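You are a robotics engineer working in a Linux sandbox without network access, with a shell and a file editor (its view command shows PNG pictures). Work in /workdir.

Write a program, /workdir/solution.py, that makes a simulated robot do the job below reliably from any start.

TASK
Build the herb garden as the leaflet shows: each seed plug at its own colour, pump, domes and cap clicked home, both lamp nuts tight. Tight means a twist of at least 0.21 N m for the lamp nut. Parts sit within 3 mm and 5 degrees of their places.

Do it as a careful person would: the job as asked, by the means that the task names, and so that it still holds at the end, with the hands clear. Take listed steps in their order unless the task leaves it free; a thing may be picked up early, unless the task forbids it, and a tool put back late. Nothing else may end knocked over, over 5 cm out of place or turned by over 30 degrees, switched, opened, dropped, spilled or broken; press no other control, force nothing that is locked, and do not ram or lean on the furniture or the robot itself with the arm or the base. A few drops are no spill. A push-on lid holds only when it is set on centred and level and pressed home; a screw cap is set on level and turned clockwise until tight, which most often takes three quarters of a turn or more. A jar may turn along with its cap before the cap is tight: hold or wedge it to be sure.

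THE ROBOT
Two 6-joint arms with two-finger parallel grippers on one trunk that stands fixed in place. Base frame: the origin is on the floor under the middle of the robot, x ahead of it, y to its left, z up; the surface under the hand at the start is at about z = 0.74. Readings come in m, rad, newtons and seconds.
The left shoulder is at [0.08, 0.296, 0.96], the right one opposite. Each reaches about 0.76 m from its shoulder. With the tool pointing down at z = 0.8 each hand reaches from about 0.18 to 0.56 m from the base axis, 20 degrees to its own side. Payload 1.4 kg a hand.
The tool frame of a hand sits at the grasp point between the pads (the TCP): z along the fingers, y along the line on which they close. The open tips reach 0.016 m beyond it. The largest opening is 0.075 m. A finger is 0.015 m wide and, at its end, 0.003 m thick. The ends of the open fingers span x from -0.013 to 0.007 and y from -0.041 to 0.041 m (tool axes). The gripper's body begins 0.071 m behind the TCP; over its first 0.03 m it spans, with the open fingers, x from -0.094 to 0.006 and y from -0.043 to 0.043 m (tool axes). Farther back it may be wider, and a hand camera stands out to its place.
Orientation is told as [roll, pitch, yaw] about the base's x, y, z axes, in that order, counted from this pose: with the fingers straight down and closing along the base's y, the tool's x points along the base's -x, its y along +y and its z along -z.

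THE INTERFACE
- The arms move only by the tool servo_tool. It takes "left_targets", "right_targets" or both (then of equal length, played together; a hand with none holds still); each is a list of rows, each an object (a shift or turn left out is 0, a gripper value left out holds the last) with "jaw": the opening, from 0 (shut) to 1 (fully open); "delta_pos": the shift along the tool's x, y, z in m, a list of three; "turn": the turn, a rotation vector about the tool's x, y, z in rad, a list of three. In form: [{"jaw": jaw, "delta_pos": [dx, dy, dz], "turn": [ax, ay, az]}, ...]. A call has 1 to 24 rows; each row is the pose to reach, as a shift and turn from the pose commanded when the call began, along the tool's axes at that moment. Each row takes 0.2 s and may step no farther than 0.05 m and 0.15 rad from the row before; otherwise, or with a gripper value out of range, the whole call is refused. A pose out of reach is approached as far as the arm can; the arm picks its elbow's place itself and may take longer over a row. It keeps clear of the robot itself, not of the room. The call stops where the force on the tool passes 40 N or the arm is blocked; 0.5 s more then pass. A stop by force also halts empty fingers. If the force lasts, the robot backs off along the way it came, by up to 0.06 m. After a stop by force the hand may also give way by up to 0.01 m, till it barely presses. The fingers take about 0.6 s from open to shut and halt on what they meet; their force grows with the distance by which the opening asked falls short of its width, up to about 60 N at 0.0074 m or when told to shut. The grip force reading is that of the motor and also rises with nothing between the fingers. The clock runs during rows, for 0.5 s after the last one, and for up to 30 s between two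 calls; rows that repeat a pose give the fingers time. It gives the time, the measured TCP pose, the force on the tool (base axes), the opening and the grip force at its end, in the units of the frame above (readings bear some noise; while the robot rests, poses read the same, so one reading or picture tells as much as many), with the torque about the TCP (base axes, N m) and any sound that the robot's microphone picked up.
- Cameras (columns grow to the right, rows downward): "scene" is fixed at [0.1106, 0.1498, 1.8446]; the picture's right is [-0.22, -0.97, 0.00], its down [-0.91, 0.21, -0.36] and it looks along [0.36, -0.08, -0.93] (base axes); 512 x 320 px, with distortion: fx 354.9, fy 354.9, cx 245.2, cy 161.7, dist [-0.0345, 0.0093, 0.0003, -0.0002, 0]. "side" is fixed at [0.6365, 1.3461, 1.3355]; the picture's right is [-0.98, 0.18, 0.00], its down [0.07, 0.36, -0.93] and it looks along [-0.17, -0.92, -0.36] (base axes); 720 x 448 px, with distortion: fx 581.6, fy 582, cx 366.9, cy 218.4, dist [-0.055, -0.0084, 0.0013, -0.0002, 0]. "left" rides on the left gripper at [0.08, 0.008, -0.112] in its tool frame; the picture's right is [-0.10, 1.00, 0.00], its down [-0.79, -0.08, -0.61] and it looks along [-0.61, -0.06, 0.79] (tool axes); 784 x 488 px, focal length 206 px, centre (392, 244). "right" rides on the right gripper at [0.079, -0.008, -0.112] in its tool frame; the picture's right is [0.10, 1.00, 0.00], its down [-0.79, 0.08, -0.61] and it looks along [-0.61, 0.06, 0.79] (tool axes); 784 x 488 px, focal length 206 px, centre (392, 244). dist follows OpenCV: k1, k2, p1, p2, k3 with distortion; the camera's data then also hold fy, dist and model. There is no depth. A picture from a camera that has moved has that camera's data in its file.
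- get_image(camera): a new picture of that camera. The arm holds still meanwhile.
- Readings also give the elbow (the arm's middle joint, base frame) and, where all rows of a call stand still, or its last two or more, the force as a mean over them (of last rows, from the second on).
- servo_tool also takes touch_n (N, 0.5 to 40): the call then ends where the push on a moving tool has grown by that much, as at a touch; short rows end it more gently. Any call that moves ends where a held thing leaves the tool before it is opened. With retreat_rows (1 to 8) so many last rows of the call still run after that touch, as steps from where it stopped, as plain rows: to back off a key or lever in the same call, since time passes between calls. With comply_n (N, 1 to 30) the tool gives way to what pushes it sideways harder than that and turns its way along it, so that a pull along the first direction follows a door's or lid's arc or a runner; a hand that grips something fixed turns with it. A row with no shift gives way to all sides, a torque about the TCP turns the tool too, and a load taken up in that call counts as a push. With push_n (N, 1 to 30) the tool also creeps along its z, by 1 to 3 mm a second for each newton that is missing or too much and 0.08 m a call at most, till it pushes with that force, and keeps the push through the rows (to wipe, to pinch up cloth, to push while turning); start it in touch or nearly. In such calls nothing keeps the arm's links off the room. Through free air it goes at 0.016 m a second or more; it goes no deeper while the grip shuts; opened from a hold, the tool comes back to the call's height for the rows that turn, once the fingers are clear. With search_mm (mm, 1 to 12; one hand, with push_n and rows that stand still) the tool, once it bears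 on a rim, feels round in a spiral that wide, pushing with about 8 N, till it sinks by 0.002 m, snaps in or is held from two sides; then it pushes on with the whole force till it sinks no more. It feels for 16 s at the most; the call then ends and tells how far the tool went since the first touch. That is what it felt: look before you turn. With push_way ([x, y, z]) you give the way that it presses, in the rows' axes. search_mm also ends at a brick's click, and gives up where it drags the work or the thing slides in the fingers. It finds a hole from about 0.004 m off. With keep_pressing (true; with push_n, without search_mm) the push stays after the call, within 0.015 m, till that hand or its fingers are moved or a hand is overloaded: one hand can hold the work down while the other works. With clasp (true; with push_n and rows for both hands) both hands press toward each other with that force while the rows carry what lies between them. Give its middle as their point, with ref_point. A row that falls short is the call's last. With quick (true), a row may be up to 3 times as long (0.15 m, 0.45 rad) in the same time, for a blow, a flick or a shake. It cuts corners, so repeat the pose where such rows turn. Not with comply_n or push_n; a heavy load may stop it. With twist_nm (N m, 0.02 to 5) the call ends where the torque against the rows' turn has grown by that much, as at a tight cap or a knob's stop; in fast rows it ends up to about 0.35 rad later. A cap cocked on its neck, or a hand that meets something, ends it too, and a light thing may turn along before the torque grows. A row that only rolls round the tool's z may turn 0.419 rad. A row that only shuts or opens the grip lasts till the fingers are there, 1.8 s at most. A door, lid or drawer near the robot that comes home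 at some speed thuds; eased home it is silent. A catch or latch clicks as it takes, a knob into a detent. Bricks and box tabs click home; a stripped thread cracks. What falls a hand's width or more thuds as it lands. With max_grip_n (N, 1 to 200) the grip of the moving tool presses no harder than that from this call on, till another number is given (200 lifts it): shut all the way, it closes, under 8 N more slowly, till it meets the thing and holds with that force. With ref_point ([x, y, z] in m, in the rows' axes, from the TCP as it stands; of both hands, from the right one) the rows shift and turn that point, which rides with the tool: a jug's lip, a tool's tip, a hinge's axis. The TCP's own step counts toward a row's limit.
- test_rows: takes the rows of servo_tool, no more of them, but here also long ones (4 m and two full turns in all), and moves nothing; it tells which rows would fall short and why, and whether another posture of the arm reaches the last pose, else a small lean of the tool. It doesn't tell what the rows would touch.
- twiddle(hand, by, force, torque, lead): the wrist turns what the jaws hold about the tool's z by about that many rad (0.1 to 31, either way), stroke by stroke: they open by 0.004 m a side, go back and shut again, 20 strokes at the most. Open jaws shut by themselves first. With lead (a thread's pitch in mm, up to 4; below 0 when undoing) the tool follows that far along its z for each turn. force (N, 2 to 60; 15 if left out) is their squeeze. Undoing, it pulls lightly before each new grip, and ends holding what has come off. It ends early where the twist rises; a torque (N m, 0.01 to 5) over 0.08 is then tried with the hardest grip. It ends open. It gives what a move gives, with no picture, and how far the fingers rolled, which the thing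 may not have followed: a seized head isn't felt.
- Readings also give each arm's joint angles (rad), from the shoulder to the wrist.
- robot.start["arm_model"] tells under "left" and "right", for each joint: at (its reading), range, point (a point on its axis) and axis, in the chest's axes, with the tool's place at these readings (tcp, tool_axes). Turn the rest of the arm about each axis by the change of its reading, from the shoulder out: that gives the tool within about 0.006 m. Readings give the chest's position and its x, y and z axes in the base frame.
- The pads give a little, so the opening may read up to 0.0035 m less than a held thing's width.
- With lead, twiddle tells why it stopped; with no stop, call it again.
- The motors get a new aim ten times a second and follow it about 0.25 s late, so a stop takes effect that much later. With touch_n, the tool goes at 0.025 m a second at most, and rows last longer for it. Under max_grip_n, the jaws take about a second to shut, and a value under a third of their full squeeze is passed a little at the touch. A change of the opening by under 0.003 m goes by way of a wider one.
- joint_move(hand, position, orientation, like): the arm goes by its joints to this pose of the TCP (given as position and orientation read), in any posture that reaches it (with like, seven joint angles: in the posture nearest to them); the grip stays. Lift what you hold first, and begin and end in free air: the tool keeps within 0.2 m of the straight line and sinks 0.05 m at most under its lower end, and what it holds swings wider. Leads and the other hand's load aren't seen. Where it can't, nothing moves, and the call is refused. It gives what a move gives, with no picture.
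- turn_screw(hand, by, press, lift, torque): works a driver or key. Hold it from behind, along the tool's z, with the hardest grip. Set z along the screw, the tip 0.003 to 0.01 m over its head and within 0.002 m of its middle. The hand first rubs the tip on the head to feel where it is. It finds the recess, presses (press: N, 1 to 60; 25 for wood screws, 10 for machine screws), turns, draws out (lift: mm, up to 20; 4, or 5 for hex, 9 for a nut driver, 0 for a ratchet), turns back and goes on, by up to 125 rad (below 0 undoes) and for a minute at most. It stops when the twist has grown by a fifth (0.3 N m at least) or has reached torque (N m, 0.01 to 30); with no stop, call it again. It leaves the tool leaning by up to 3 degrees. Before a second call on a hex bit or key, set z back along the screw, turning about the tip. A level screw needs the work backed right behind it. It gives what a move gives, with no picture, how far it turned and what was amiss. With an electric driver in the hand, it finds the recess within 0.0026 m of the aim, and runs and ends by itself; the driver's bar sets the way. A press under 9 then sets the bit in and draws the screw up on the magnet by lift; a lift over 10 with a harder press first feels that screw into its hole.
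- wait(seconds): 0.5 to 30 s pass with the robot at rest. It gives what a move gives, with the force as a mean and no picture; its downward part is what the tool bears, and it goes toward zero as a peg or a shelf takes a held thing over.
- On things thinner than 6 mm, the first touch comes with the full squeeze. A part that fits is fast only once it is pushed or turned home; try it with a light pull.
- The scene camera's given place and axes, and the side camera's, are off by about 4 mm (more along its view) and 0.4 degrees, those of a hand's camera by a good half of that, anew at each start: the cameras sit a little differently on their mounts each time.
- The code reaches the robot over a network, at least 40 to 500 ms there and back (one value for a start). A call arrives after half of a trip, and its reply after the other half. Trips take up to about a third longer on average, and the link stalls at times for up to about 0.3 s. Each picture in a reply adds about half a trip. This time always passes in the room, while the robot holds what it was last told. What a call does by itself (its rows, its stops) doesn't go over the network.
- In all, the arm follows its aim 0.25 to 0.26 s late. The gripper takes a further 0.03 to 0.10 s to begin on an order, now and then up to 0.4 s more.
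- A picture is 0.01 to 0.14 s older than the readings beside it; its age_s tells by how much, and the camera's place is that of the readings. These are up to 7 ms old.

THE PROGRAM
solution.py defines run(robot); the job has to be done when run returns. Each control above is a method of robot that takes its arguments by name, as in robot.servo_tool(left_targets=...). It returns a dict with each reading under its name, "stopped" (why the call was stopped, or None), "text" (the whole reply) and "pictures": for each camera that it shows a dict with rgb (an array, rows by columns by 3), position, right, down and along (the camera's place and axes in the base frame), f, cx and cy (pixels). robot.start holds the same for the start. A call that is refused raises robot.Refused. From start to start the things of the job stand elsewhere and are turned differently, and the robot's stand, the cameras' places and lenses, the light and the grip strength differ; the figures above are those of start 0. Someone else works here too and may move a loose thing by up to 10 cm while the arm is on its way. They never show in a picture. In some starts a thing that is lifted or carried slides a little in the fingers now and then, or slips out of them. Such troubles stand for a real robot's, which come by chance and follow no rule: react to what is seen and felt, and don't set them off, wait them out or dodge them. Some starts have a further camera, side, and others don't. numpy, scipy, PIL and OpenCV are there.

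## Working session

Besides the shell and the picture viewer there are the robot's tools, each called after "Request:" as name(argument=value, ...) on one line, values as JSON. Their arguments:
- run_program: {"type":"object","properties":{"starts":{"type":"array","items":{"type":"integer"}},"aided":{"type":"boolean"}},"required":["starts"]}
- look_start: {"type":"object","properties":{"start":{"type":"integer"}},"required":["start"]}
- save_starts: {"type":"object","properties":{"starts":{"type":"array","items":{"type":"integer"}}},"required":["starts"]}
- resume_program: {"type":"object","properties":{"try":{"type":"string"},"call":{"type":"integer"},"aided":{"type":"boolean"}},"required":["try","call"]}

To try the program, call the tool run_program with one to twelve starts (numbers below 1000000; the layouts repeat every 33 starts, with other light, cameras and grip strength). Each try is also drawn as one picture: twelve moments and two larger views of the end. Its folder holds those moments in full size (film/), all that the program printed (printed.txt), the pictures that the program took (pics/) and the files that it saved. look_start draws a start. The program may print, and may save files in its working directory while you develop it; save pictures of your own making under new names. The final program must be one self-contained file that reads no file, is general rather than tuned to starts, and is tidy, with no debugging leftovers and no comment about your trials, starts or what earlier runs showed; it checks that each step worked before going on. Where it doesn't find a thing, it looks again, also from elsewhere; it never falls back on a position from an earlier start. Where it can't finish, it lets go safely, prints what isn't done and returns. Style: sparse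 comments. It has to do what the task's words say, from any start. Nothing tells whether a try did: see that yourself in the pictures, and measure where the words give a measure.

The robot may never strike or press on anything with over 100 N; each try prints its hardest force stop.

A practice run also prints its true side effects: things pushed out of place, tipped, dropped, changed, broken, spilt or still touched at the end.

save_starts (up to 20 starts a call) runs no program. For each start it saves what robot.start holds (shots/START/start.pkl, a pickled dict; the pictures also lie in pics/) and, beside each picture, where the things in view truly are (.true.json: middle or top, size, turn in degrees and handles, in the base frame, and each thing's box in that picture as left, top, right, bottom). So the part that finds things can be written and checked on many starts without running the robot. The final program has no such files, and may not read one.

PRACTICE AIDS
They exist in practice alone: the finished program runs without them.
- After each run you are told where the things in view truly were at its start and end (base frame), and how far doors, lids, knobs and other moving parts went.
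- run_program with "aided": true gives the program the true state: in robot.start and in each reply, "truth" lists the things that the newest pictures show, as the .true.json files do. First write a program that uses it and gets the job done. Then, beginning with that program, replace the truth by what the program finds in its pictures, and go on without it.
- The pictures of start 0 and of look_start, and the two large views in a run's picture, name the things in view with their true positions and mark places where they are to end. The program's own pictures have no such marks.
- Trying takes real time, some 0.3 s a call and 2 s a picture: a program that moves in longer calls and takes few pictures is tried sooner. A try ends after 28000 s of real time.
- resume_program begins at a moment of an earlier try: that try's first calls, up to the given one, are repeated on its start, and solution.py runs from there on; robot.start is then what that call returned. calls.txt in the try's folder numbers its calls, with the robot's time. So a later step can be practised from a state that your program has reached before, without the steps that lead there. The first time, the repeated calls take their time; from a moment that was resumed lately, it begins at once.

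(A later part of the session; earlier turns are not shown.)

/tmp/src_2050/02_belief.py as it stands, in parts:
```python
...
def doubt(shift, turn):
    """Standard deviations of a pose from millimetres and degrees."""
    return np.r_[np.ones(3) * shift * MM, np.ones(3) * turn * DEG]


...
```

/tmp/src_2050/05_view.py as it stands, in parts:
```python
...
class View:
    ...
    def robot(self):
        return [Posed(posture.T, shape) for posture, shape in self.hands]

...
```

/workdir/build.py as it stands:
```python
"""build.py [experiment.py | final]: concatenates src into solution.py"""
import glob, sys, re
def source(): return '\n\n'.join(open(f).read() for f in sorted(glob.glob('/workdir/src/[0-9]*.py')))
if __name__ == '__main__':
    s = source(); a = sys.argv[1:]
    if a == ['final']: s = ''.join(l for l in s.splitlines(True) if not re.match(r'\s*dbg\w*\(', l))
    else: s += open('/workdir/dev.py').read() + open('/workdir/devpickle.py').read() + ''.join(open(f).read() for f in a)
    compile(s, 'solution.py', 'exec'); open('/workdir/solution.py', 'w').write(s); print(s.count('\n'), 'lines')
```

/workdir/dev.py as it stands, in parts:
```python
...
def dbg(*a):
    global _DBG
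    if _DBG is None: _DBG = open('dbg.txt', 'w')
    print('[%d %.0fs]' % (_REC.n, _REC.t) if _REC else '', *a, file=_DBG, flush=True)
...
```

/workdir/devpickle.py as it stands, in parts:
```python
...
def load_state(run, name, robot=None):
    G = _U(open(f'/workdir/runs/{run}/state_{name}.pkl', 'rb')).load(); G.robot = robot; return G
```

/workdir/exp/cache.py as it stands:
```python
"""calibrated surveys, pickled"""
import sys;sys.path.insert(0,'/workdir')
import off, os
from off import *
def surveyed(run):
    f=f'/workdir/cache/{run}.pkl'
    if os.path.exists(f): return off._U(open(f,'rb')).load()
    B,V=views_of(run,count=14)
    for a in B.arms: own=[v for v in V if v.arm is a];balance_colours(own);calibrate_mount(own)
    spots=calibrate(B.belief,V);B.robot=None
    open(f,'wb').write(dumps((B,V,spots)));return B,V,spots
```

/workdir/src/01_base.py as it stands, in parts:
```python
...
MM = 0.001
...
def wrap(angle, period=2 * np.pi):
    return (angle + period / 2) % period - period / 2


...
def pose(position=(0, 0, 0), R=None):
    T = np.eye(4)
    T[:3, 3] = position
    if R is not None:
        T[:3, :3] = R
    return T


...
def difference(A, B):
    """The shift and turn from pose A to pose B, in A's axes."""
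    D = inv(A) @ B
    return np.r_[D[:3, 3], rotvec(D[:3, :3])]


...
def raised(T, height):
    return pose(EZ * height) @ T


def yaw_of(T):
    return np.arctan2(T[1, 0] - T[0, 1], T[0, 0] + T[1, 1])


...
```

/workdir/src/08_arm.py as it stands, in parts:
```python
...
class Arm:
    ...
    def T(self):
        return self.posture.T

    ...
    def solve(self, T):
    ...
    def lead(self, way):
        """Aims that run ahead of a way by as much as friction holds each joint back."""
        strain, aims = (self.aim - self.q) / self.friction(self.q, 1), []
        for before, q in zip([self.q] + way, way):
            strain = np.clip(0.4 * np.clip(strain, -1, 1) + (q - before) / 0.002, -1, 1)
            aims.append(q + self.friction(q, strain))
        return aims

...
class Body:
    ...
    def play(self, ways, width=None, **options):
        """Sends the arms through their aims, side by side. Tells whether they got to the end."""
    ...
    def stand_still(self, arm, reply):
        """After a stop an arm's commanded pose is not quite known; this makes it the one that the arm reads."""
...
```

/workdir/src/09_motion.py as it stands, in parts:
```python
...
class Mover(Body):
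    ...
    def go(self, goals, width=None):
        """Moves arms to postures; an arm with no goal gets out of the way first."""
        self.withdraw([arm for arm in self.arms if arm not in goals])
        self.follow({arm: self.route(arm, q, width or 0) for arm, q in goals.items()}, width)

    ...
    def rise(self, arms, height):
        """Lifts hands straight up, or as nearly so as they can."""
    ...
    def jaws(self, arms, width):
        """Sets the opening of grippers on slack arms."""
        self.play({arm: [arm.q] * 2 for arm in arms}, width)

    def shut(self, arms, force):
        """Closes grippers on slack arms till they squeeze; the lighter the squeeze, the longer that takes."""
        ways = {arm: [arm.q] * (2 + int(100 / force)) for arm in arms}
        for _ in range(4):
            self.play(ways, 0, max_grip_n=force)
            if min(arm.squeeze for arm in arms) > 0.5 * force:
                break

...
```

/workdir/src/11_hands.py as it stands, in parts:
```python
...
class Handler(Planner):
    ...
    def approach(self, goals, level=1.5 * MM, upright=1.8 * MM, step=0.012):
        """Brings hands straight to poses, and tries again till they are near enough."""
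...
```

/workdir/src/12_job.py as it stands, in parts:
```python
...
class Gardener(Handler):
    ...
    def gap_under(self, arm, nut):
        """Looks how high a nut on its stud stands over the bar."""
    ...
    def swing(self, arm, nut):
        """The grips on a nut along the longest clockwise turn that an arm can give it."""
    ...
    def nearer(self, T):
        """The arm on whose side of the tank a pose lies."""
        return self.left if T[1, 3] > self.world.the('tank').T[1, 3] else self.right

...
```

Request:
run_program(starts=[198,199,200,201,202,204,206,207,236,239,244,252])

```text
start 198: the program ran to its end; ended at 505 s after 320 calls; force stops 0; side effects: none; picture: runs/029_start198/film.png
truly, at the start (base frame, m): garden tank middle [0.56, 0.069, 0.775], turned -77.0 degrees; pod deck middle [0.441, 0.367, 0.751], turned 3.0 degrees; pod basket middle [0.605, 0.493, 0.764], turned 143.0 degrees; basil seed plug middle [0.423, -0.075, 0.77], turned 12.0 degrees; pod basket middle [0.477, 0.553, 0.764], turned 85.0 degrees; thyme seed plug middle [0.496, -0.166, 0.776], turned -90.0 degrees; pod basket middle [0.729, 0.317, 0.764], turned -17.0 degrees; dill seed plug middle [0.664, -0.163, 0.751], turned 77.0 degrees; pod basket middle [0.349, 0.539, 0.764], turned 40.0 degrees; chive seed plug middle [0.376, -0.166, 0.776], turned -90.0 degrees; lamp bar middle [0.316, 0.064, 0.748], turned -94.0 degrees; lamp post middle [0.571, -0.321, 0.835], turned -117.0 degrees; lamp post middle [0.646, -0.359, 0.835], turned -117.0 degrees; water pump middle [0.391, 0.247, 0.758], turned 167.0 degrees; pod dome middle [0.324, -0.245, 0.758], turned 64.0 degrees; pod dome middle [0.408, -0.262, 0.758], turned -93.0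 degrees
truly, at the end (base frame, m): garden tank middle [0.436, 0.056, 0.775], turned -97.0 degrees; pod deck middle [0.441, 0.367, 0.751], turned 3.0 degrees; pod basket middle [0.605, 0.493, 0.764], turned 143.0 degrees; basil seed plug middle [0.413, -0.346, 0.77], turned -18.0 degrees; pod basket middle [0.477, 0.553, 0.764], turned 85.0 degrees; thyme seed plug middle [0.496, -0.166, 0.776], turned -90.0 degrees; pod basket middle [0.729, 0.317, 0.764], turned -17.0 degrees; dill seed plug middle [0.664, -0.163, 0.751], turned 77.0 degrees; pod basket middle [0.349, 0.539, 0.764], turned 40.0 degrees; chive seed plug middle [0.376, -0.166, 0.776], turned -90.0 degrees; lamp bar middle [0.316, 0.064, 0.748], turned -94.0 degrees; lamp post middle [0.571, -0.321, 0.835], turned -117.0 degrees; lamp post middle [0.646, -0.359, 0.835], turned -117.0 degrees; water pump middle [0.438, 0.056, 0.764], turned -97.0 degrees; pod dome middle [0.324, -0.245, 0.758], turned 64.0 degrees; pod dome middle [0.408, -0.262, 0.758], turned -93.0 degrees
.py", line 1852, in grasp
    raise Mishap(f'the fingers did not close on the {thing.kind}')
<run_path>.Mishap: the fingers did not close on the pump

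start 199: the program ran to its end; ended at 1401 s after 835 calls; force stops 0; side effects: none; picture: runs/029_start199/film.png
truly, at the start (base frame, m): garden tank middle [0.589, -0.003, 0.775], turned 98.0 degrees; pod deck middle [0.425, 0.261, 0.751], turned -1.0 degrees; pod basket middle [0.473, 0.514, 0.764], turned 170.0 degrees; basil seed plug middle [0.355, -0.067, 0.77], turned 102.0 degrees; pod basket middle [0.279, 0.4, 0.764], turned -152.0 degrees; thyme seed plug middle [0.506, -0.195, 0.751], turned 163.0 degrees; pod basket middle [0.672, 0.353, 0.764], turned -165.0 degrees; dill seed plug middle [0.538, -0.317, 0.77], turned -33.0 degrees; pod basket middle [0.454, 0.408, 0.764], turned 160.0 degrees; chive seed plug middle [0.343, -0.316, 0.77], turned 158.0 degrees; lamp bar middle [0.288, -0.035, 0.748], turned -89.0 degrees; lamp post middle [0.524, -0.485, 0.835], turned -82.0 degrees; lamp post middle [0.607, -0.473, 0.835], turned -82.0 degrees; water pump middle [0.369, 0.062, 0.758], turned 62.0 degrees; pod dome middle [0.365, -0.418, 0.758], turned 91.0 degrees; pod dome middle [0.449, -0.353, 0.758], turned -58.0 degrees
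truly, at the end (base frame, m): garden tank middle [0.401, -0.011, 0.775], turned 84.0 degrees; pod deck middle [0.401, -0.01, 0.813], turned 84.0 degrees; pod basket middle [0.473, 0.514, 0.764], turned 170.0 degrees; basil seed plug middle [0.364, 0.384, 0.77], turned 152.0 degrees; pod basket middle [0.279, 0.4, 0.764], turned -152.0 degrees; thyme seed plug middle [0.416, -0.497, 0.752], turned 161.0 degrees; pod basket middle [0.672, 0.353, 0.764], turned -165.0 degrees; dill seed plug middle [0.538, -0.317, 0.77], turned -33.0 degrees; pod basket middle [0.454, 0.408, 0.764], turned 160.0 degrees; chive seed plug middle [0.343, -0.316, 0.77], turned 158.0 degrees; lamp bar middle [0.4, -0.01, 0.938], turned -96.0 degrees; lamp post middle [0.385, -0.177, 0.867], turned -98.0 degrees; lamp post middle [0.418, 0.154, 0.867], turned -6.0 degrees; water pump middle [0.401, -0.011, 0.766], turned 85.0 degrees; pod dome middle [0.365, -0.418, 0.758], turned 91.0 degrees; pod dome middle [0.449, -0.353, 0.758], turned -58.0 degrees
 2497, in call
    if s.t > _CAP: raise RuntimeError('sim time cap')
                   ^^^^^^^^^^^^^^^^^^^^^^^^^^^^^^^^^^
RuntimeError: sim time cap

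start 200: the program ran to its end; ended at 1400 s after 810 calls; force stops 0; side effects: herbs nut1 is still touched; picture: runs/029_start200/film.png
truly, at the start (base frame, m): garden tank middle [0.51, -0.02, 0.775], turned -90.0 degrees; pod deck middle [0.501, 0.261, 0.751], turned 5.0 degrees; pod basket middle [0.321, 0.374, 0.764], turned 76.0 degrees; basil seed plug middle [0.42, -0.275, 0.776], turned -90.0 degrees; pod basket middle [0.771, 0.351, 0.764], turned 36.0 degrees; thyme seed plug middle [0.464, -0.23, 0.77], turned 1.0 degrees; pod basket middle [0.64, 0.123, 0.764], turned -5.0 degrees; dill seed plug middle [0.658, -0.25, 0.77], turned 82.0 degrees; pod basket middle [0.431, 0.443, 0.764], turned -135.0 degrees; chive seed plug middle [0.365, -0.187, 0.77], turned 3.0 degrees; lamp bar middle [0.294, 0.002, 0.748], turned -89.0 degrees; lamp post middle [0.55, -0.481, 0.835], turned -84.0 degrees; lamp post middle [0.633, -0.471, 0.835], turned -84.0 degrees; water pump middle [0.388, 0.08, 0.758], turned -62.0 degrees; pod dome middle [0.356, -0.43, 0.758], turned 86.0 degrees; pod dome middle [0.396, -0.349, 0.758], turned -71.0 degrees
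truly, at the end (base frame, m): garden tank middle [0.418, 0.001, 0.776], turned -90.0 degrees; pod deck middle [0.418, 0.002, 0.814], turned -90.0 degrees; pod basket middle [0.321, 0.374, 0.764], turned 76.0 degrees; basil seed plug middle [0.42, -0.275, 0.776], turned -90.0 degrees; pod basket middle [0.771, 0.351, 0.764], turned 36.0 degrees; thyme seed plug middle [0.464, -0.23, 0.77], turned 1.0 degrees; pod basket middle [0.64, 0.123, 0.764], turned -5.0 degrees; dill seed plug middle [0.658, -0.25, 0.77], turned 82.0 degrees; pod basket middle [0.431, 0.443, 0.764], turned -135.0 degrees; chive seed plug middle [0.284, -0.495, 0.77], turned -47.0 degrees; lamp bar middle [0.415, 0.003, 0.939], turned -88.0 degrees; lamp post middle [0.414, 0.167, 0.868], turned -1.0 degrees; lamp post middle [0.418, -0.165, 0.868], turned -90.0 degrees; water pump middle [0.418, 0.001, 0.767], turned -90.0 degrees; pod dome middle [0.356, -0.43, 0.758], turned 86.0 degrees; pod dome middle [0.396, -0.349, 0.758], turned -71.0 degrees
 2497, in call
    if s.t > _CAP: raise RuntimeError('sim time cap')
                   ^^^^^^^^^^^^^^^^^^^^^^^^^^^^^^^^^^
RuntimeError: sim time cap

start 201: the program ran to its end; ended at 1402 s after 714 calls; force stops 0; side effects: none; picture: runs/029_start201/film.png
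truly, at the start (base frame, m): garden tank middle [0.576, 0.036, 0.775], turned -100.0 degrees; pod deck middle [0.499, 0.31, 0.751], turned -6.0 degrees; pod basket middle [0.721, 0.387, 0.764], turned 2.0 degrees; basil seed plug middle [0.359, -0.122, 0.77], turned 130.0 degrees; pod basket middle [0.381, 0.46, 0.764], turned 33.0 degrees; thyme seed plug middle [0.414, -0.136, 0.77], turned 68.0 degrees; pod basket middle [0.412, 0.529, 0.764], turned 11.0 degrees; dill seed plug middle [0.647, -0.217, 0.751], turned -104.0 degrees; pod basket middle [0.559, 0.473, 0.764], turned -166.0 degrees; chive seed plug middle [0.36, -0.225, 0.776], turned -90.0 degrees; lamp bar middle [0.295, 0.016, 0.748], turned -90.0 degrees; lamp post middle [0.458, -0.396, 0.835], turned -107.0 degrees; lamp post middle [0.538, -0.421, 0.835], turned -107.0 degrees; water pump middle [0.404, 0.189, 0.758], turned 23.0 degrees; pod dome middle [0.327, -0.336, 0.758], turned -11.0 degrees; pod dome middle [0.421, -0.303, 0.758], turned -83.0 degrees
truly, at the end (base frame, m): garden tank middle [0.414, 0.003, 0.775], turned -89.0 degrees; pod deck middle [0.413, 0.004, 0.813], turned -89.0 degrees; pod basket middle [0.721, 0.387, 0.764], turned 2.0 degrees; basil seed plug middle [0.4, -0.487, 0.77], turned 77.0 degrees; pod basket middle [0.381, 0.46, 0.764], turned 33.0 degrees; thyme seed plug middle [0.347, -0.422, 0.77], turned 18.0 degrees; pod basket middle [0.412, 0.529, 0.764], turned 11.0 degrees; dill seed plug middle [0.647, -0.217, 0.751], turned -104.0 degrees; pod basket middle [0.559, 0.473, 0.764], turned -166.0 degrees; chive seed plug middle [0.36, -0.225, 0.776], turned -90.0 degrees; lamp bar middle [0.414, 0.004, 0.938], turned -89.0 degrees; lamp post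 middle [0.41, 0.169, 0.867], turned -1.0 degrees; lamp post middle [0.417, -0.162, 0.867], turned -89.0 degrees; water pump middle [0.414, 0.003, 0.766], turned -88.0 degrees; pod dome middle [0.327, -0.336, 0.758], turned -11.0 degrees; pod dome middle [0.421, -0.303, 0.758], turned -83.0 degrees
 2497, in call
    if s.t > _CAP: raise RuntimeError('sim time cap')
                   ^^^^^^^^^^^^^^^^^^^^^^^^^^^^^^^^^^
RuntimeError: sim time cap

start 202: the program ran to its end; ended at 913 s after 561 calls; force stops 2, the hardest at 40 N; side effects: none; picture: runs/029_start202/film.png
truly, at the start (base frame, m): garden tank middle [0.55, -0.076, 0.775], turned -97.0 degrees; pod deck middle [0.453, 0.197, 0.751], turned -177.0 degrees; pod basket middle [0.297, 0.434, 0.764], turned 41.0 degrees; basil seed plug middle [0.402, -0.341, 0.776], turned -89.0 degrees; pod basket middle [0.432, 0.299, 0.764], turned 73.0 degrees; thyme seed plug middle [0.462, -0.34, 0.776], turned -89.0 degrees; pod basket middle [0.435, 0.41, 0.764], turned 28.0 degrees; dill seed plug middle [0.671, -0.337, 0.77], turned 117.0 degrees; pod basket middle [0.751, 0.292, 0.764], turned -14.0 degrees; chive seed plug middle [0.342, -0.342, 0.776], turned -89.0 degrees; lamp bar middle [0.305, -0.095, 0.748], turned -90.0 degrees; lamp post middle [0.491, -0.514, 0.835], turned -84.0 degrees; lamp post middle [0.575, -0.504, 0.835], turned -84.0 degrees; water pump middle [0.403, 0.016, 0.758], turned -96.0 degrees; pod dome middle [0.339, -0.557, 0.758], turned 165.0 degrees; pod dome middle [0.409, -0.408, 0.758], turned -90.0 degrees
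truly, at the end (base frame, m): garden tank middle [0.439, -0.05, 0.775], turned -87.0 degrees; pod deck middle [0.438, -0.049, 0.813], turned -87.0 degrees; pod basket middle [0.297, 0.434, 0.764], turned 41.0 degrees; basil seed plug middle [0.399, -0.348, 0.777], turned -81.0 degrees; pod basket middle [0.432, 0.299, 0.764], turned 73.0 degrees; thyme seed plug middle [0.462, -0.34, 0.776], turned -89.0 degrees; pod basket middle [0.435, 0.41, 0.764], turned 28.0 degrees; dill seed plug middle [0.671, -0.337, 0.77], turned 117.0 degrees; pod basket middle [0.751, 0.292, 0.764], turned -14.0 degrees; chive seed plug middle [0.342, -0.342, 0.776], turned -89.0 degrees; lamp bar middle [0.438, -0.05, 0.938], turned -87.0 degrees; lamp post middle [0.431, 0.115, 0.868], turned 2.0 degrees; lamp post middle [0.447, -0.215, 0.868], turned -87.0 degrees; water pump middle [0.439, -0.05, 0.766], turned -87.0 degrees; pod dome middle [0.336, -0.557, 0.758], turned 161.0 degrees; pod dome middle [0.409, -0.408, 0.758], turned -90.0 degrees
ion.py", line 1726, in stretch
    raise Mishap(f'the {kind} cannot be gripped where it is')
<run_path>.Mishap: the nut cannot be gripped where it is

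start 204: the program ran to its end; ended at 1400 s after 887 calls; force stops 0; side effects: herbs nut1 is still touched; picture: runs/029_start204/film.png
truly, at the start (base frame, m): garden tank middle [0.553, -0.023, 0.775], turned -89.0 degrees; pod deck middle [0.468, 0.262, 0.751], turned 2.0 degrees; pod basket middle [0.359, 0.44, 0.764], turned 8.0 degrees; basil seed plug middle [0.426, -0.168, 0.77], turned 76.0 degrees; pod basket middle [0.308, 0.361, 0.764], turned 81.0 degrees; thyme seed plug middle [0.644, -0.241, 0.77], turned -35.0 degrees; pod basket middle [0.45, 0.458, 0.764], turned -138.0 degrees; dill seed plug middle [0.589, -0.254, 0.776], turned 117.0 degrees; pod basket middle [0.528, 0.439, 0.764], turned 142.0 degrees; chive seed plug middle [0.354, -0.342, 0.77], turned 162.0 degrees; lamp bar middle [0.291, 0.0, 0.748], turned -87.0 degrees; lamp post middle [0.508, -0.493, 0.835], turned -61.0 degrees; lamp post middle [0.582, -0.451, 0.835], turned -61.0 degrees; water pump middle [0.452, 0.055, 0.758], turned 91.0 degrees; pod dome middle [0.301, -0.403, 0.758], turned 34.0 degrees; pod dome middle [0.426, -0.352, 0.758], turned -101.0 degrees
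truly, at the end (base frame, m): garden tank middle [0.412, -0.002, 0.775], turned -90.0 degrees; pod deck middle [0.413, -0.002, 0.813], turned -90.0 degrees; pod basket middle [0.359, 0.44, 0.764], turned 8.0 degrees; basil seed plug middle [0.382, -0.437, 0.77], turned 36.0 degrees; pod basket middle [0.308, 0.361, 0.764], turned 81.0 degrees; thyme seed plug middle [0.644, -0.241, 0.77], turned -35.0 degrees; pod basket middle [0.45, 0.458, 0.764], turned -138.0 degrees; dill seed plug middle [0.589, -0.254, 0.776], turned 117.0 degrees; pod basket middle [0.528, 0.439, 0.764], turned 142.0 degrees; chive seed plug middle [0.354, -0.342, 0.77], turned 162.0 degrees; lamp bar middle [0.413, 0.0, 0.938], turned -88.0 degrees; lamp post middle [0.414, -0.167, 0.868], turned 0.0 degrees; lamp post middle [0.41, 0.165, 0.868], turned 89.0 degrees; water pump middle [0.412, -0.002, 0.766], turned 90.0 degrees; pod dome middle [0.301, -0.403, 0.758], turned 34.0 degrees; pod dome middle [0.426, -0.352, 0.758], turned -101.0 degrees
 2497, in call
    if s.t > _CAP: raise RuntimeError('sim time cap')
                   ^^^^^^^^^^^^^^^^^^^^^^^^^^^^^^^^^^
RuntimeError: sim time cap

start 206: the program ran to its end; ended at 1400 s after 789 calls; force stops 0; side effects: none; picture: runs/029_start206/film.png
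truly, at the start (base frame, m): garden tank middle [0.534, 0.012, 0.775], turned -100.0 degrees; pod deck middle [0.381, 0.295, 0.751], turned -2.0 degrees; pod basket middle [0.278, 0.5, 0.764], turned -110.0 degrees; basil seed plug middle [0.375, -0.138, 0.77], turned 160.0 degrees; pod basket middle [0.471, 0.407, 0.764], turned 71.0 degrees; thyme seed plug middle [0.437, -0.224, 0.776], turned -90.0 degrees; pod basket middle [0.406, 0.428, 0.764], turned -82.0 degrees; dill seed plug middle [0.547, -0.247, 0.776], turned -60.0 degrees; pod basket middle [0.388, 0.498, 0.764], turned 50.0 degrees; chive seed plug middle [0.259, -0.281, 0.751], turned 0.0 degrees; lamp bar middle [0.241, 0.01, 0.748], turned -91.0 degrees; lamp post middle [0.352, -0.425, 0.835], turned -67.0 degrees; lamp post middle [0.43, -0.392, 0.835], turned -67.0 degrees; water pump middle [0.325, 0.158, 0.758], turned 43.0 degrees; pod dome middle [0.263, -0.331, 0.758], turned -112.0 degrees; pod dome middle [0.333, -0.306, 0.758], turned -100.0 degrees
truly, at the end (base frame, m): garden tank middle [0.41, 0.001, 0.775], turned -89.0 degrees; pod deck middle [0.411, 0.002, 0.813], turned -89.0 degrees; pod basket middle [0.278, 0.5, 0.764], turned -110.0 degrees; basil seed plug middle [0.404, -0.502, 0.77], turned 110.0 degrees; pod basket middle [0.471, 0.407, 0.764], turned 71.0 degrees; thyme seed plug middle [0.437, -0.224, 0.776], turned -90.0 degrees; pod basket middle [0.406, 0.428, 0.764], turned -82.0 degrees; dill seed plug middle [0.547, -0.247, 0.776], turned -60.0 degrees; pod basket middle [0.388, 0.498, 0.764], turned 50.0 degrees; chive seed plug middle [0.259, -0.281, 0.751], turned 0.0 degrees; lamp bar middle [0.41, 0.002, 0.938], turned -88.0 degrees; lamp post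 middle [0.414, -0.165, 0.867], turned 1.0 degrees; lamp post middle [0.407, 0.167, 0.867], turned -1.0 degrees; water pump middle [0.41, 0.001, 0.766], turned 92.0 degrees; pod dome middle [0.263, -0.331, 0.758], turned -112.0 degrees; pod dome middle [0.333, -0.306, 0.758], turned -100.0 degrees
 2497, in call
    if s.t > _CAP: raise RuntimeError('sim time cap')
                   ^^^^^^^^^^^^^^^^^^^^^^^^^^^^^^^^^^
RuntimeError: sim time cap

start 207: the program ran to its end; ended at 1401 s after 831 calls; force stops 0; side effects: none; picture: runs/029_start207/film.png
truly, at the start (base frame, m): garden tank middle [0.526, 0.053, 0.775], turned -93.0 degrees; pod deck middle [0.385, 0.377, 0.751], turned 3.0 degrees; pod basket middle [0.268, 0.511, 0.764], turned -148.0 degrees; basil seed plug middle [0.417, -0.037, 0.77], turned 118.0 degrees; pod basket middle [0.71, 0.368, 0.764], turned -144.0 degrees; thyme seed plug middle [0.43, -0.175, 0.776], turned -90.0 degrees; pod basket middle [0.458, 0.602, 0.764], turned -93.0 degrees; dill seed plug middle [0.547, -0.172, 0.776], turned -14.0 degrees; pod basket middle [0.415, 0.498, 0.764], turned 14.0 degrees; chive seed plug middle [0.31, -0.175, 0.776], turned -90.0 degrees; lamp bar middle [0.253, 0.059, 0.748], turned -83.0 degrees; lamp post middle [0.411, -0.354, 0.835], turned -97.0 degrees; lamp post middle [0.494, -0.364, 0.835], turned -97.0 degrees; water pump middle [0.365, 0.237, 0.758], turned 22.0 degrees; pod dome middle [0.252, -0.281, 0.758], turned 120.0 degrees; pod dome middle [0.33, -0.334, 0.758], turned -98.0 degrees
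truly, at the end (base frame, m): garden tank middle [0.412, 0.043, 0.775], turned -93.0 degrees; pod deck middle [0.413, 0.043, 0.813], turned -93.0 degrees; pod basket middle [0.268, 0.511, 0.764], turned -148.0 degrees; basil seed plug middle [0.44, -0.27, 0.77], turned 98.0 degrees; pod basket middle [0.71, 0.368, 0.764], turned -144.0 degrees; thyme seed plug middle [0.43, -0.175, 0.776], turned -90.0 degrees; pod basket middle [0.458, 0.602, 0.764], turned -93.0 degrees; dill seed plug middle [0.547, -0.172, 0.776], turned -14.0 degrees; pod basket middle [0.415, 0.498, 0.764], turned 14.0 degrees; chive seed plug middle [0.31, -0.175, 0.776], turned -90.0 degrees; lamp bar middle [0.413, 0.042, 0.938], turned -93.0 degrees; lamp post middle [0.421, 0.209, 0.867], turned -5.0 degrees; lamp post middle [0.403, -0.123, 0.867], turned -93.0 degrees; water pump middle [0.412, 0.043, 0.766], turned -93.0 degrees; pod dome middle [0.252, -0.281, 0.758], turned 120.0 degrees; pod dome middle [0.33, -0.334, 0.758], turned -98.0 degrees
 2497, in call
    if s.t > _CAP: raise RuntimeError('sim time cap')
                   ^^^^^^^^^^^^^^^^^^^^^^^^^^^^^^^^^^
RuntimeError: sim time cap

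start 236: the program ran to its end; ended at 796 s after 472 calls; force stops 0; side effects: none; picture: runs/029_start236/film.png
truly, at the start (base frame, m): garden tank middle [0.534, -0.011, 0.775], turned 98.0 degrees; pod deck middle [0.431, 0.26, 0.751], turned -5.0 degrees; pod basket middle [0.292, 0.38, 0.764], turned -65.0 degrees; basil seed plug middle [0.42, -0.275, 0.776], turned -90.0 degrees; pod basket middle [0.392, 0.436, 0.764], turned -78.0 degrees; thyme seed plug middle [0.546, -0.233, 0.77], turned -112.0 degrees; pod basket middle [0.32, 0.483, 0.764], turned -137.0 degrees; dill seed plug middle [0.704, -0.296, 0.77], turned 82.0 degrees; pod basket middle [0.615, 0.455, 0.764], turned -48.0 degrees; chive seed plug middle [0.36, -0.275, 0.776], turned -90.0 degrees; lamp bar middle [0.295, -0.022, 0.748], turned -93.0 degrees; lamp post middle [0.397, -0.472, 0.835], turned -107.0 degrees; lamp post middle [0.478, -0.496, 0.835], turned -107.0 degrees; water pump middle [0.377, 0.149, 0.758], turned -106.0 degrees; pod dome middle [0.322, -0.352, 0.758], turned -97.0 degrees; pod dome middle [0.389, -0.35, 0.758], turned -160.0 degrees
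truly, at the end (base frame, m): garden tank middle [0.419, 0.01, 0.775], turned 87.0 degrees; pod deck middle [0.418, 0.009, 0.813], turned 87.0 degrees; pod basket middle [0.411, -0.109, 0.795], turned 176.0 degrees; basil seed plug middle [0.41, -0.109, 0.805], turned -64.0 degrees; pod basket middle [0.414, -0.049, 0.795], turned -144.0 degrees; thyme seed plug middle [0.413, -0.049, 0.805], turned -85.0 degrees; pod basket middle [0.421, 0.067, 0.795], turned 159.0 degrees; dill seed plug middle [0.421, 0.066, 0.805], turned 130.0 degrees; pod basket middle [0.425, 0.127, 0.795], turned -115.0 degrees; chive seed plug middle [0.425, 0.128, 0.805], turned -56.0 degrees; lamp bar middle [0.295, -0.022, 0.748], turned -93.0 degrees; lamp post middle [0.397, -0.472, 0.835], turned -107.0 degrees; lamp post middle [0.478, -0.496, 0.835], turned -107.0 degrees; water pump middle [0.419, 0.01, 0.766], turned -93.0 degrees; pod dome middle [0.414, -0.049, 0.829], turned -61.0 degrees; pod dome middle [0.411, -0.109, 0.829], turned -133.0 degrees

start 239: the program ran to its end; ended at 825 s after 486 calls; force stops 0; side effects: none; picture: runs/029_start239/film.png
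truly, at the start (base frame, m): garden tank middle [0.534, 0.012, 0.775], turned -100.0 degrees; pod deck middle [0.381, 0.295, 0.751], turned -2.0 degrees; pod basket middle [0.279, 0.5, 0.764], turned -110.0 degrees; basil seed plug middle [0.375, -0.138, 0.77], turned 160.0 degrees; pod basket middle [0.471, 0.407, 0.764], turned 71.0 degrees; thyme seed plug middle [0.437, -0.224, 0.776], turned -90.0 degrees; pod basket middle [0.406, 0.428, 0.764], turned -82.0 degrees; dill seed plug middle [0.547, -0.247, 0.776], turned -60.0 degrees; pod basket middle [0.389, 0.497, 0.764], turned 50.0 degrees; chive seed plug middle [0.259, -0.281, 0.751], turned 0.0 degrees; lamp bar middle [0.241, 0.01, 0.748], turned -91.0 degrees; lamp post middle [0.352, -0.425, 0.835], turned -67.0 degrees; lamp post middle [0.43, -0.393, 0.835], turned -67.0 degrees; water pump middle [0.325, 0.158, 0.758], turned 43.0 degrees; pod dome middle [0.262, -0.332, 0.758], turned -112.0 degrees; pod dome middle [0.332, -0.306, 0.758], turned -100.0 degrees
truly, at the end (base frame, m): garden tank middle [0.414, -0.001, 0.775], turned -89.0 degrees; pod deck middle [0.413, -0.002, 0.813], turned -89.0 degrees; pod basket middle [0.413, -0.12, 0.795], turned 134.0 degrees; basil seed plug middle [0.41, 0.118, 0.805], turned -151.0 degrees; pod basket middle [0.411, 0.117, 0.795], turned 10.0 degrees; thyme seed plug middle [0.411, 0.056, 0.805], turned -60.0 degrees; pod basket middle [0.411, 0.056, 0.795], turned -125.0 degrees; dill seed plug middle [0.412, -0.061, 0.805], turned -40.0 degrees; pod basket middle [0.413, -0.06, 0.795], turned -15.0 degrees; chive seed plug middle [0.413, -0.119, 0.805], turned 134.0 degrees; lamp bar middle [0.241, 0.01, 0.748], turned -91.0 degrees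; lamp post middle [0.352, -0.425, 0.835], turned -67.0 degrees; lamp post middle [0.43, -0.393, 0.835], turned -67.0 degrees; water pump middle [0.414, -0.001, 0.766], turned -90.0 degrees; pod dome middle [0.413, -0.06, 0.829], turned -19.0 degrees; pod dome middle [0.411, 0.056, 0.829], turned -60.0 degrees

start 244: the program ran to its end; ended at 1402 s after 660 calls; force stops 0; side effects: none; picture: runs/029_start244/film.png
truly, at the start (base frame, m): garden tank middle [0.543, -0.027, 0.775], turned -87.0 degrees; pod deck middle [0.398, 0.247, 0.751], turned 6.0 degrees; pod basket middle [0.509, 0.377, 0.764], turned 5.0 degrees; basil seed plug middle [0.365, -0.147, 0.77], turned -100.0 degrees; pod basket middle [0.438, 0.512, 0.764], turned -123.0 degrees; thyme seed plug middle [0.48, -0.275, 0.776], turned -90.0 degrees; pod basket middle [0.688, 0.423, 0.764], turned -125.0 degrees; dill seed plug middle [0.596, -0.232, 0.771], turned -155.0 degrees; pod basket middle [0.425, 0.414, 0.764], turned -126.0 degrees; chive seed plug middle [0.36, -0.275, 0.776], turned -90.0 degrees; lamp bar middle [0.303, -0.039, 0.748], turned -91.0 degrees; lamp post middle [0.389, -0.483, 0.835], turned -86.0 degrees; lamp post middle [0.473, -0.477, 0.835], turned -86.0 degrees; water pump middle [0.409, 0.078, 0.758], turned 95.0 degrees; pod dome middle [0.305, -0.446, 0.758], turned 105.0 degrees; pod dome middle [0.402, -0.348, 0.758], turned -164.0 degrees
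truly, at the end (base frame, m): garden tank middle [0.434, -0.012, 0.775], turned -90.0 degrees; pod deck middle [0.433, -0.012, 0.813], turned -90.0 degrees; pod basket middle [0.433, 0.106, 0.795], turned -59.0 degrees; basil seed plug middle [0.432, 0.105, 0.805], turned -60.0 degrees; pod basket middle [0.432, -0.13, 0.795], turned 170.0 degrees; thyme seed plug middle [0.433, 0.045, 0.805], turned -50.0 degrees; pod basket middle [0.433, -0.071, 0.795], turned 177.0 degrees; dill seed plug middle [0.433, -0.071, 0.805], turned 106.0 degrees; pod basket middle [0.433, 0.046, 0.795], turned -178.0 degrees; chive seed plug middle [0.432, -0.13, 0.805], turned -60.0 degrees; lamp bar middle [0.303, -0.039, 0.748], turned -91.0 degrees; lamp post middle [0.389, -0.483, 0.835], turned -86.0 degrees; lamp post middle [0.473, -0.477, 0.835], turned -86.0 degrees; water pump middle [0.434, -0.012, 0.766], turned 90.0 degrees; pod dome middle [0.432, -0.13, 0.829], turned -125.0 degrees; pod dome middle [0.433, 0.106, 0.829], turned -96.0 degrees
 2497, in call
    if s.t > _CAP: raise RuntimeError('sim time cap')
                   ^^^^^^^^^^^^^^^^^^^^^^^^^^^^^^^^^^
RuntimeError: sim time cap

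start 252: the program ran to its end; ended at 765 s after 428 calls; force stops 0; side effects: none; picture: runs/029_start252/film.png
truly, at the start (base frame, m): garden tank middle [0.538, -0.018, 0.775], turned -100.0 degrees; pod deck middle [0.436, 0.263, 0.751], turned 0.0 degrees; pod basket middle [0.293, 0.404, 0.764], turned -65.0 degrees; basil seed plug middle [0.304, -0.333, 0.77], turned 102.0 degrees; pod basket middle [0.568, 0.461, 0.764], turned 97.0 degrees; thyme seed plug middle [0.633, -0.319, 0.77], turned 98.0 degrees; pod basket middle [0.45, 0.432, 0.764], turned 58.0 degrees; dill seed plug middle [0.6, -0.207, 0.752], turned -145.0 degrees; pod basket middle [0.638, 0.274, 0.764], turned 111.0 degrees; chive seed plug middle [0.315, -0.283, 0.776], turned 32.0 degrees; lamp bar middle [0.315, -0.028, 0.748], turned -90.0 degrees; lamp post middle [0.415, -0.484, 0.835], turned -82.0 degrees; lamp post middle [0.499, -0.472, 0.835], turned -82.0 degrees; water pump middle [0.405, 0.168, 0.758], turned -113.0 degrees; pod dome middle [0.314, -0.46, 0.758], turned -158.0 degrees; pod dome middle [0.364, -0.392, 0.758], turned -52.0 degrees
truly, at the end (base frame, m): garden tank middle [0.44, 0.004, 0.775], turned -89.0 degrees; pod deck middle [0.439, 0.002, 0.813], turned -89.0 degrees; pod basket middle [0.44, -0.055, 0.795], turned -175.0 degrees; basil seed plug middle [0.437, 0.121, 0.805], turned -160.0 degrees; pod basket middle [0.441, -0.115, 0.795], turned 31.0 degrees; thyme seed plug middle [0.438, 0.06, 0.805], turned 147.0 degrees; pod basket middle [0.438, 0.06, 0.795], turned 8.0 degrees; dill seed plug middle [0.44, -0.055, 0.805], turned -50.0 degrees; pod basket middle [0.436, 0.121, 0.795], turned 83.0 degrees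; chive seed plug middle [0.441, -0.114, 0.805], turned 50.0 degrees; lamp bar middle [0.315, -0.028, 0.748], turned -90.0 degrees; lamp post middle [0.415, -0.484, 0.835], turned -82.0 degrees; lamp post middle [0.499, -0.472, 0.835], turned -82.0 degrees; water pump middle [0.44, 0.004, 0.766], turned -89.0 degrees; pod dome middle [0.441, -0.115, 0.829], turned -46.0 degrees; pod dome middle [0.438, 0.06, 0.829], turned -3.0 degrees
```

```bash
cd /workdir; for s in 198 199 200 201 202 204 206 207 236 239 244 252; do echo "== $s: $(grep SAVED runs/029_start$s/dbg.txt | sed -E 's/\[[0-9]+ ([0-9]+)s\] SAVED /\1:/' | tail -7 | tr '\n' ',')"; grep MISHAP runs/029_start$s/dbg.txt | cut -c1-90 | head -6; done
```

```text
== 198: 26:survey,160:cleared,181:tank within reach,
[117 200s] MISHAP in hand a move was stopped
[118 201s] MISHAP pump a move was stopped
[146 241s] MISHAP pump the pump is not where it was seen
[173 281s] MISHAP pump the pump is not where it was seen
[257 412s] MISHAP pump the pump did not click home
[287 456s] MISHAP pump the fingers did not close on the pump
== 199: 299:pump,342:deck,388:post 1,476:post 2,514:lamp bar,555:nut 1,586:nut 2,
[54 102s] MISHAP tank within reach the pump is not where it was seen
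[192 327s] MISHAP in hand the deck does not go all the way down
[708 1192s] MISHAP nut 1 tight the nut does not get tight
== 200: 215:pump,300:deck,444:post 1,482:post 2,520:lamp bar,565:nut 1,602:nut 2,
[139 233s] MISHAP in hand a move was stopped
[140 234s] MISHAP deck a move was stopped
[246 407s] MISHAP in hand a part cannot be lined up with its place
[708 1227s] MISHAP nut 1 tight the nut does not get tight
== 201: 422:pump,459:deck,538:post 1,610:post 2,668:lamp bar,715:nut 1,760:nut 2,
[54 116s] MISHAP tank within reach the pump is not where it was seen
[204 382s] MISHAP in hand a part cannot be lined up with its place
== 202: 257:tank within reach,298:pump,334:deck,424:post 1,475:post 2,565:lamp bar,613:nut 1,
[86 157s] MISHAP in hand a move was stopped
[87 158s] MISHAP tank within reach a move was stopped
[118 204s] MISHAP tank within reach a move was stopped
[296 496s] MISHAP lamp bar a move was stopped
[378 626s] MISHAP nut 2 the nut is not where it was seen
[422 694s] MISHAP in hand the nut met something on its way down
== 204: 223:pump,270:deck,341:post 1,386:post 2,420:lamp bar,452:nut 1,486:nut 2,
[155 250s] MISHAP in hand the deck does not go all the way down
[652 1052s] MISHAP nut 1 tight the nut does not get tight
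== 206: 228:pump,255:deck,331:post 1,372:post 2,418:lamp bar,457:nut 1,499:nut 2,
[641 1143s] MISHAP nut 1 tight the nut does not get tight
== 207: 272:pump,502:deck,574:post 1,676:post 2,779:lamp bar,831:nut 1,867:nut 2,
[177 302s] MISHAP in hand the deck does not go all the way down
[189 318s] MISHAP in hand the deck does not go all the way down
[202 337s] MISHAP in hand the deck does not go all the way down
[203 338s] MISHAP deck the deck does not go all the way down
[254 412s] MISHAP in hand the deck does not go all the way down
[267 431s] MISHAP in hand the deck does not go all the way down
== 236: 545:dill plug,574:chive plug,602:basil dome,634:thyme dome,669:dill dome,746:chive dome,790:cap,
[26 56s] MISHAP tank within reach the pump is not where it was seen
[149 259s] MISHAP in hand a move was stopped
[150 260s] MISHAP deck a move was stopped
[199 339s] MISHAP in hand the basket cannot be brought there in this grip
[202 342s] MISHAP in hand the basket cannot be brought there in this grip
== 239: 526:dill plug,599:chive plug,653:basil dome,694:thyme dome,730:dill dome,783:chive dome,820:cap,
== 244: 1066:dill plug,1110:chive plug,1202:basil dome,1261:thyme dome,1326:dill dome,1368:chive dome,1402:cap,
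[46 108s] MISHAP tank within reach the fingers did not close on the dill
[73 167s] MISHAP tank within reach a pose is out of reach
[108 248s] MISHAP tank within reach the fingers did not close on the dill
[151 343s] MISHAP in hand the dill is not where it should be
[152 345s] MISHAP tank within reach the dill is not where it should be
[179 400s] MISHAP tank within reach the pump is not where it was seen
== 252: 509:dill plug,544:chive plug,608:basil dome,651:thyme dome,686:dill dome,724:chive dome,759:cap,
```

```bash
cd /workdir && for s in 204 206; do echo == $s; grep -E "first stroke|pulled" runs/029_start$s/dbg.txt | cut -c1-150; grep -E "nut at|  stroke" runs/029_start$s/dbg.txt | sed -E 's/np.float64//g; s/lag.*//; s/tilt.*//' | paste - - | sed -E 's/\[[0-9]+ [0-9]+s\]//2; s/ +/ /g' | head -24 | cut -c1-150; done
```

```text
== 204
[291 445s]   first stroke 12 0.08 [-0.113 -0.244  1.178]
[293 446s]   pulled [0.152 0.566 2.366] gap 6.2 0.9554837588208217 [ 2.302 -0.321 -1.781 -0.109 -1.531  0.318]
[313 479s]   first stroke 13 0.09 [ 1.266 -0.938  0.728]
[315 480s]   pulled [-0.118  0.274  2.602] gap 6.0 0.9759670217753506 [ 0.756  1.364  1.982  0.307  0.385 -0.193]
[322 492s] nut at [-0.517 -1.53 6.246] 	 stroke 21 8 [0.1, 0.05] width 28.7 
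[329 506s] nut at [-0.013 -1.541 6.293] 	 stroke 21 8 [0.11, 0.08] width 28.9 
[336 520s] nut at [ 0.024 -1.463 5.917] 	 stroke 21 8 [0.09, 0.09] width 28.5 
[343 534s] nut at [-0.042 -1.476 5.439] 	 stroke 21 8 [0.09, 0.08] width 28.5 
[350 548s] nut at [-0.19 -1.634 4.93 ] 	 stroke 21 8 [0.07, 0.09] width 28.8 
[357 562s] nut at [-0.136 -1.565 4.423] 	 stroke 21 8 [0.13, 0.11] width 28.9 
[364 576s] nut at [ 0.024 -1.571 3.66 ] 	 stroke 21 8 [0.13, 0.05] width 29.0 
[371 590s] nut at [-0.087 -1.662 3.307] 	 stroke 21 8 [0.07, 0.06] width 29.4 
[379 606s] nut at [ 0.043 -1.557 2.87 ] 	 stroke 21 8 [0.06, 0.08] width 29.2 
[386 620s] nut at [-0.111 -1.552 2.424] 	 stroke 21 8 [0.1, 0.08] width 29.4 
[393 634s] nut at [-0.152 -1.624 1.957] 	 stroke 21 8 [0.08, 0.08] width 29.1 
[400 648s] nut at [-0.063 -1.3 1.55 ] 	 stroke 21 8 [0.07, 0.09] width 28.5 
[407 662s] nut at [-0.263 -1.282 1.102] 	 stroke 21 8 [0.08, 0.07] width 28.9 
[414 675s] nut at [-0.108 -1.229 0.572] 	 stroke 21 8 [0.1, 0.08] width 28.6 
[422 691s] nut at [-0.195 -1.258 0.159] 	 stroke 21 8 [0.1, 0.09] width 28.3 
[429 705s] nut at [-0.118 -1.192 -0.363] 	 stroke 21 10.4 [0.15, 0.08] width 0.0 
[438 720s] nut at [ 0.093 -1.46 -0.492] 	 stroke 21 13.520000000000001 [0.21, 0.05] width 0.3 
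[447 734s] nut at [ 0.544 -1.881 -0.765] 	 stroke 21 17.576000000000004 [0.17, 0.06] width 0.1 
[457 751s] nut at [ 0.61 -1.964 -0.813] 	 stroke 21 22.848800000000008 [0.41, 0.06] width 0.1 
[466 764s] nut at [ 0.656 -2.024 -0.97 ] 	 stroke 21 29.70344000000001 [0.4, 0.09] width 0.0 
[475 778s] nut at [ 0.758 -1.969 -1.018] 	 stroke 21 38.61447200000001 [0.34, 0.07] width 0.2 
[484 792s] nut at [ 0.723 -1.981 -0.946] 	 stroke 21 40 [0.35, 0.07] width 0.1 
[493 805s] nut at [ 0.639 -1.923 -0.874] 	 stroke 21 40 [0.0, 0.04] width 0.0 
[502 819s] nut at [ 0.695 -1.905 -0.96 ] 	 stroke 21 40 [0.01, 0.03] width 0.1 
== 206
[271 450s]   first stroke 20 0.08 [ 0.021 -0.701  2.124]
[273 451s]   pulled [-0.644  0.839  3.031] gap 6.7 0.9630291496549879 [ 0.886  0.595  1.417 -0.253 -0.859 -0.131]
[296 492s]   first stroke 19 0.07 [ 0.077 -0.433  1.669]
[298 493s]   pulled [-0.319  0.116  4.541] gap 6.8 0.9915075954506953 [0.731 0.934 3.309 0.391 0.496 0.199]
[305 506s] nut at [-0.551 -1.069 6.502] 	 stroke 23 8 [0.08, 0.09] width 28.8 
[313 523s] nut at [-0.719 -0.793 6.788] 	 stroke 23 8 [0.09, 0.11] width 28.3 
[320 538s] nut at [-0.991 -0.96 6.386] 	 stroke 23 8 [0.11, 0.1] width 29.6 
[327 553s] nut at [-0.848 -0.913 5.889] 	 stroke 23 8 [0.08, 0.07] width 28.6 
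[334 568s] nut at [-0.89 -0.981 5.317] 	 stroke 23 8 [0.05, 0.07] width 29.3 
[342 585s] nut at [-1.328 -1.17 4.973] 	 stroke 23 8 [0.1, 0.08] width 29.1 
[349 600s] nut at [-1.039 -1.161 4.3 ] 	 stroke 23 8 [0.07, 0.06] width 28.9 
[356 615s] nut at [-1.067 -1.031 3.799] 	 stroke 23 8 [0.07, 0.1] width 29.5 
[363 630s] nut at [-1.232 -1.063 3.34 ] 	 stroke 23 8 [0.1, 0.1] width 28.6 
[371 648s] nut at [-0.913 -0.93 2.638] 	 stroke 23 8 [0.11, 0.07] width 29.2 
[378 663s] nut at [-1.078 -1.127 2.139] 	 stroke 23 8 [0.1, 0.09] width 28.7 
[385 678s] nut at [-1.102 -1.121 1.648] 	 stroke 23 8 [0.11, 0.1] width 28.6 
[392 693s] nut at [-1.186 -1.312 1.042] 	 stroke 23 8 [0.13, 0.09] width 29.5 
[400 710s] nut at [-1.254 -1.44 0.471] 	 stroke 23 8 [0.2, 0.14] width 29.1 
[407 725s] nut at [-0.889 -1.219 0.278] 	 stroke 23 8 [0.11, 0.14] width 29.4 
[414 741s] nut at [-0.954 -1.218 0.165] 	 stroke 23 10.4 [0.12, 0.16] width 29.5 
[421 755s] nut at [-0.763 -1.376 -0.033] 	 stroke 23 13.520000000000001 [0.17, 0.13] width 27.6 
[428 770s] nut at [-0.729 -1.403 -0.115] 	 stroke 23 17.576000000000004 [-0.01, -0.05] width 0.0 
[439 789s] nut at [-0.879 -1.306 0.036] 	 stroke 23 22.848800000000008 [0.19, 0.07] width 0.0 
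[449 806s] nut at [-0.874 -1.313 0.094] 	 stroke 23 29.70344000000001 [-0.02, 0.06] width 0.3 
[458 822s] nut at [-0.816 -1.291 -0.079] 	 stroke 23 38.61447200000001 [0.03, 0.04] width 0.0 
[468 839s] nut at [-0.798 -1.272 -0.028] 	 stroke 23 40 [-0.02, 0.08] width 0.0 
[478 856s] nut at [-0.839 -1.252 -0.013] 	 stroke 23 40 [-0.02, 0.05] width 0.0 
[487 872s] nut at [-0.849 -1.237 0.035] 	 stroke 23 40 [-0.01, 0.08] width 0.0 
```

```bash
cd /workdir && cat devpickle.py; sed -n 410,416p runs/029_start204/calls.txt | cut -c1-100; cat > exp/n1.py <<'E'

def main(robot):
    G = load_state('029_start204', 'nut 2', robot)
    nut = G.done['nut 1']; arm = G.nearer(nut.T); grips = G.swing(arm, nut)
    G.stand_still(arm, robot.start)
    for squeeze in (50, 50, 50):
        G.gap_under(arm, nut); centre = pose(nut.T[:3, 3])
        G.approach({arm: centre @ grips[0]}, 1.5 * MM, 2 * MM); G.shut([arm], squeeze)
        way = arm.lead([arm.solve(raised(centre @ g, -MM)) for g in grips]); y0 = yaw_of(arm.T)
        for q, g in zip(way[1:], grips[1:]):
            G.play({arm: [q]})
            dbg('EXP %.2f tw %.2f w %.1f' % (wrap(y0 - yaw_of(arm.T)), arm.twist, arm.width / MM), ((arm.aim - arm.q) * 1000).round(), (difference(centre @ g, arm.T) / doubt(1, 1)).round(1), G.sounds)
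            if arm.twist > 1.2 or arm.width < 0.02: break
        G.jaws([arm], 0.055); G.rise([arm], 0.01)
        G.go({arm: arm.solve(raised(centre @ grips[0], 0.02))})
    G.gap_under(arm, nut)
E
python build.py exp/n1.py; (cat exp/surveys.txt | xargs -P1 -n4 timeout 560 python exp/det.py > /tmp/det.txt 2>&1 &)
```

```text
Belief.__getstate__ = lambda s: dict(s.__dict__, blocks=dict(s.blocks))
Belief.__setstate__ = lambda s, d: s.__dict__.update(d, blocks=weakref.WeakValueDictionary(d['blocks']))
import io
class _P(pickle.Pickler):
    def persistent_id(s, o):
        if isinstance(o, type) and globals().get(o.__name__) is o and o.__module__ in (__name__, 'builtins') : return ('c', o.__name__)
        if isinstance(o, Shape):
            for k, v in SHAPES.items():
                if v is o: return ('s', k)
class _U(pickle.Unpickler):
    def persistent_load(s, p): return globals()[p[1]] if p[0] == 'c' else SHAPES[p[1]]
def dumps(o): f = io.BytesIO(); _P(f).dump(o); return f.getvalue()
def load_state(run, name, robot=None):
    G = _U(open(f'/workdir/runs/{run}/state_{name}.pkl', 'rb')).load(); G.robot = robot; return G
410 668.8 s servo_tool
411 671.3 s servo_tool
412 672.3 s servo_tool
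413 675.3 s servo_tool
414 675.4 s get_image
415 676.4 s servo_tool
416 678.0 s servo_tool
2558 lines
```

```bash
cd /workdir && sed -i 's/    G.stand_still(arm, robot.start)/    for a in G.arms: G.stand_still(a, robot.start)/' exp/n1.py && python build.py exp/n1.py
```

```text
2558 lines
```

Request:
resume_program(try="029_start204", call=413)

```text
start 204: the program ran to its end; ended at 760 s after 83 calls; force stops 0; side effects: none; picture: runs/030_start204/film.png
truly, at the start (base frame, m): garden tank middle [0.553, -0.023, 0.775], turned -89.0 degrees; pod deck middle [0.468, 0.262, 0.751], turned 2.0 degrees; pod basket middle [0.359, 0.44, 0.764], turned 8.0 degrees; basil seed plug middle [0.426, -0.168, 0.77], turned 76.0 degrees; pod basket middle [0.308, 0.361, 0.764], turned 81.0 degrees; thyme seed plug middle [0.644, -0.241, 0.77], turned -35.0 degrees; pod basket middle [0.45, 0.458, 0.764], turned -138.0 degrees; dill seed plug middle [0.589, -0.254, 0.776], turned 117.0 degrees; pod basket middle [0.528, 0.439, 0.764], turned 142.0 degrees; chive seed plug middle [0.354, -0.342, 0.77], turned 162.0 degrees; lamp bar middle [0.291, 0.0, 0.748], turned -87.0 degrees; lamp post middle [0.508, -0.493, 0.835], turned -61.0 degrees; lamp post middle [0.582, -0.451, 0.835], turned -61.0 degrees; water pump middle [0.452, 0.055, 0.758], turned 91.0 degrees; pod dome middle [0.301, -0.403, 0.758], turned 34.0 degrees; pod dome middle [0.426, -0.352, 0.758], turned -101.0 degrees
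truly, at the end (base frame, m): garden tank middle [0.414, -0.002, 0.775], turned -90.0 degrees; pod deck middle [0.414, -0.003, 0.813], turned -90.0 degrees; pod basket middle [0.359, 0.44, 0.764], turned 8.0 degrees; basil seed plug middle [0.382, -0.437, 0.77], turned 36.0 degrees; pod basket middle [0.308, 0.361, 0.764], turned 81.0 degrees; thyme seed plug middle [0.644, -0.241, 0.77], turned -35.0 degrees; pod basket middle [0.45, 0.458, 0.764], turned -138.0 degrees; dill seed plug middle [0.589, -0.254, 0.776], turned 117.0 degrees; pod basket middle [0.528, 0.439, 0.764], turned 142.0 degrees; chive seed plug middle [0.354, -0.342, 0.77], turned 162.0 degrees; lamp bar middle [0.414, -0.001, 0.938], turned -90.0 degrees; lamp post middle [0.412, -0.167, 0.868], turned 0.0 degrees; lamp post middle [0.415, 0.164, 0.867], turned 87.0 degrees; water pump middle [0.414, -0.002, 0.766], turned 90.0 degrees; pod dome middle [0.301, -0.403, 0.758], turned 34.0 degrees; pod dome middle [0.426, -0.352, 0.758], turned -101.0 degrees
```

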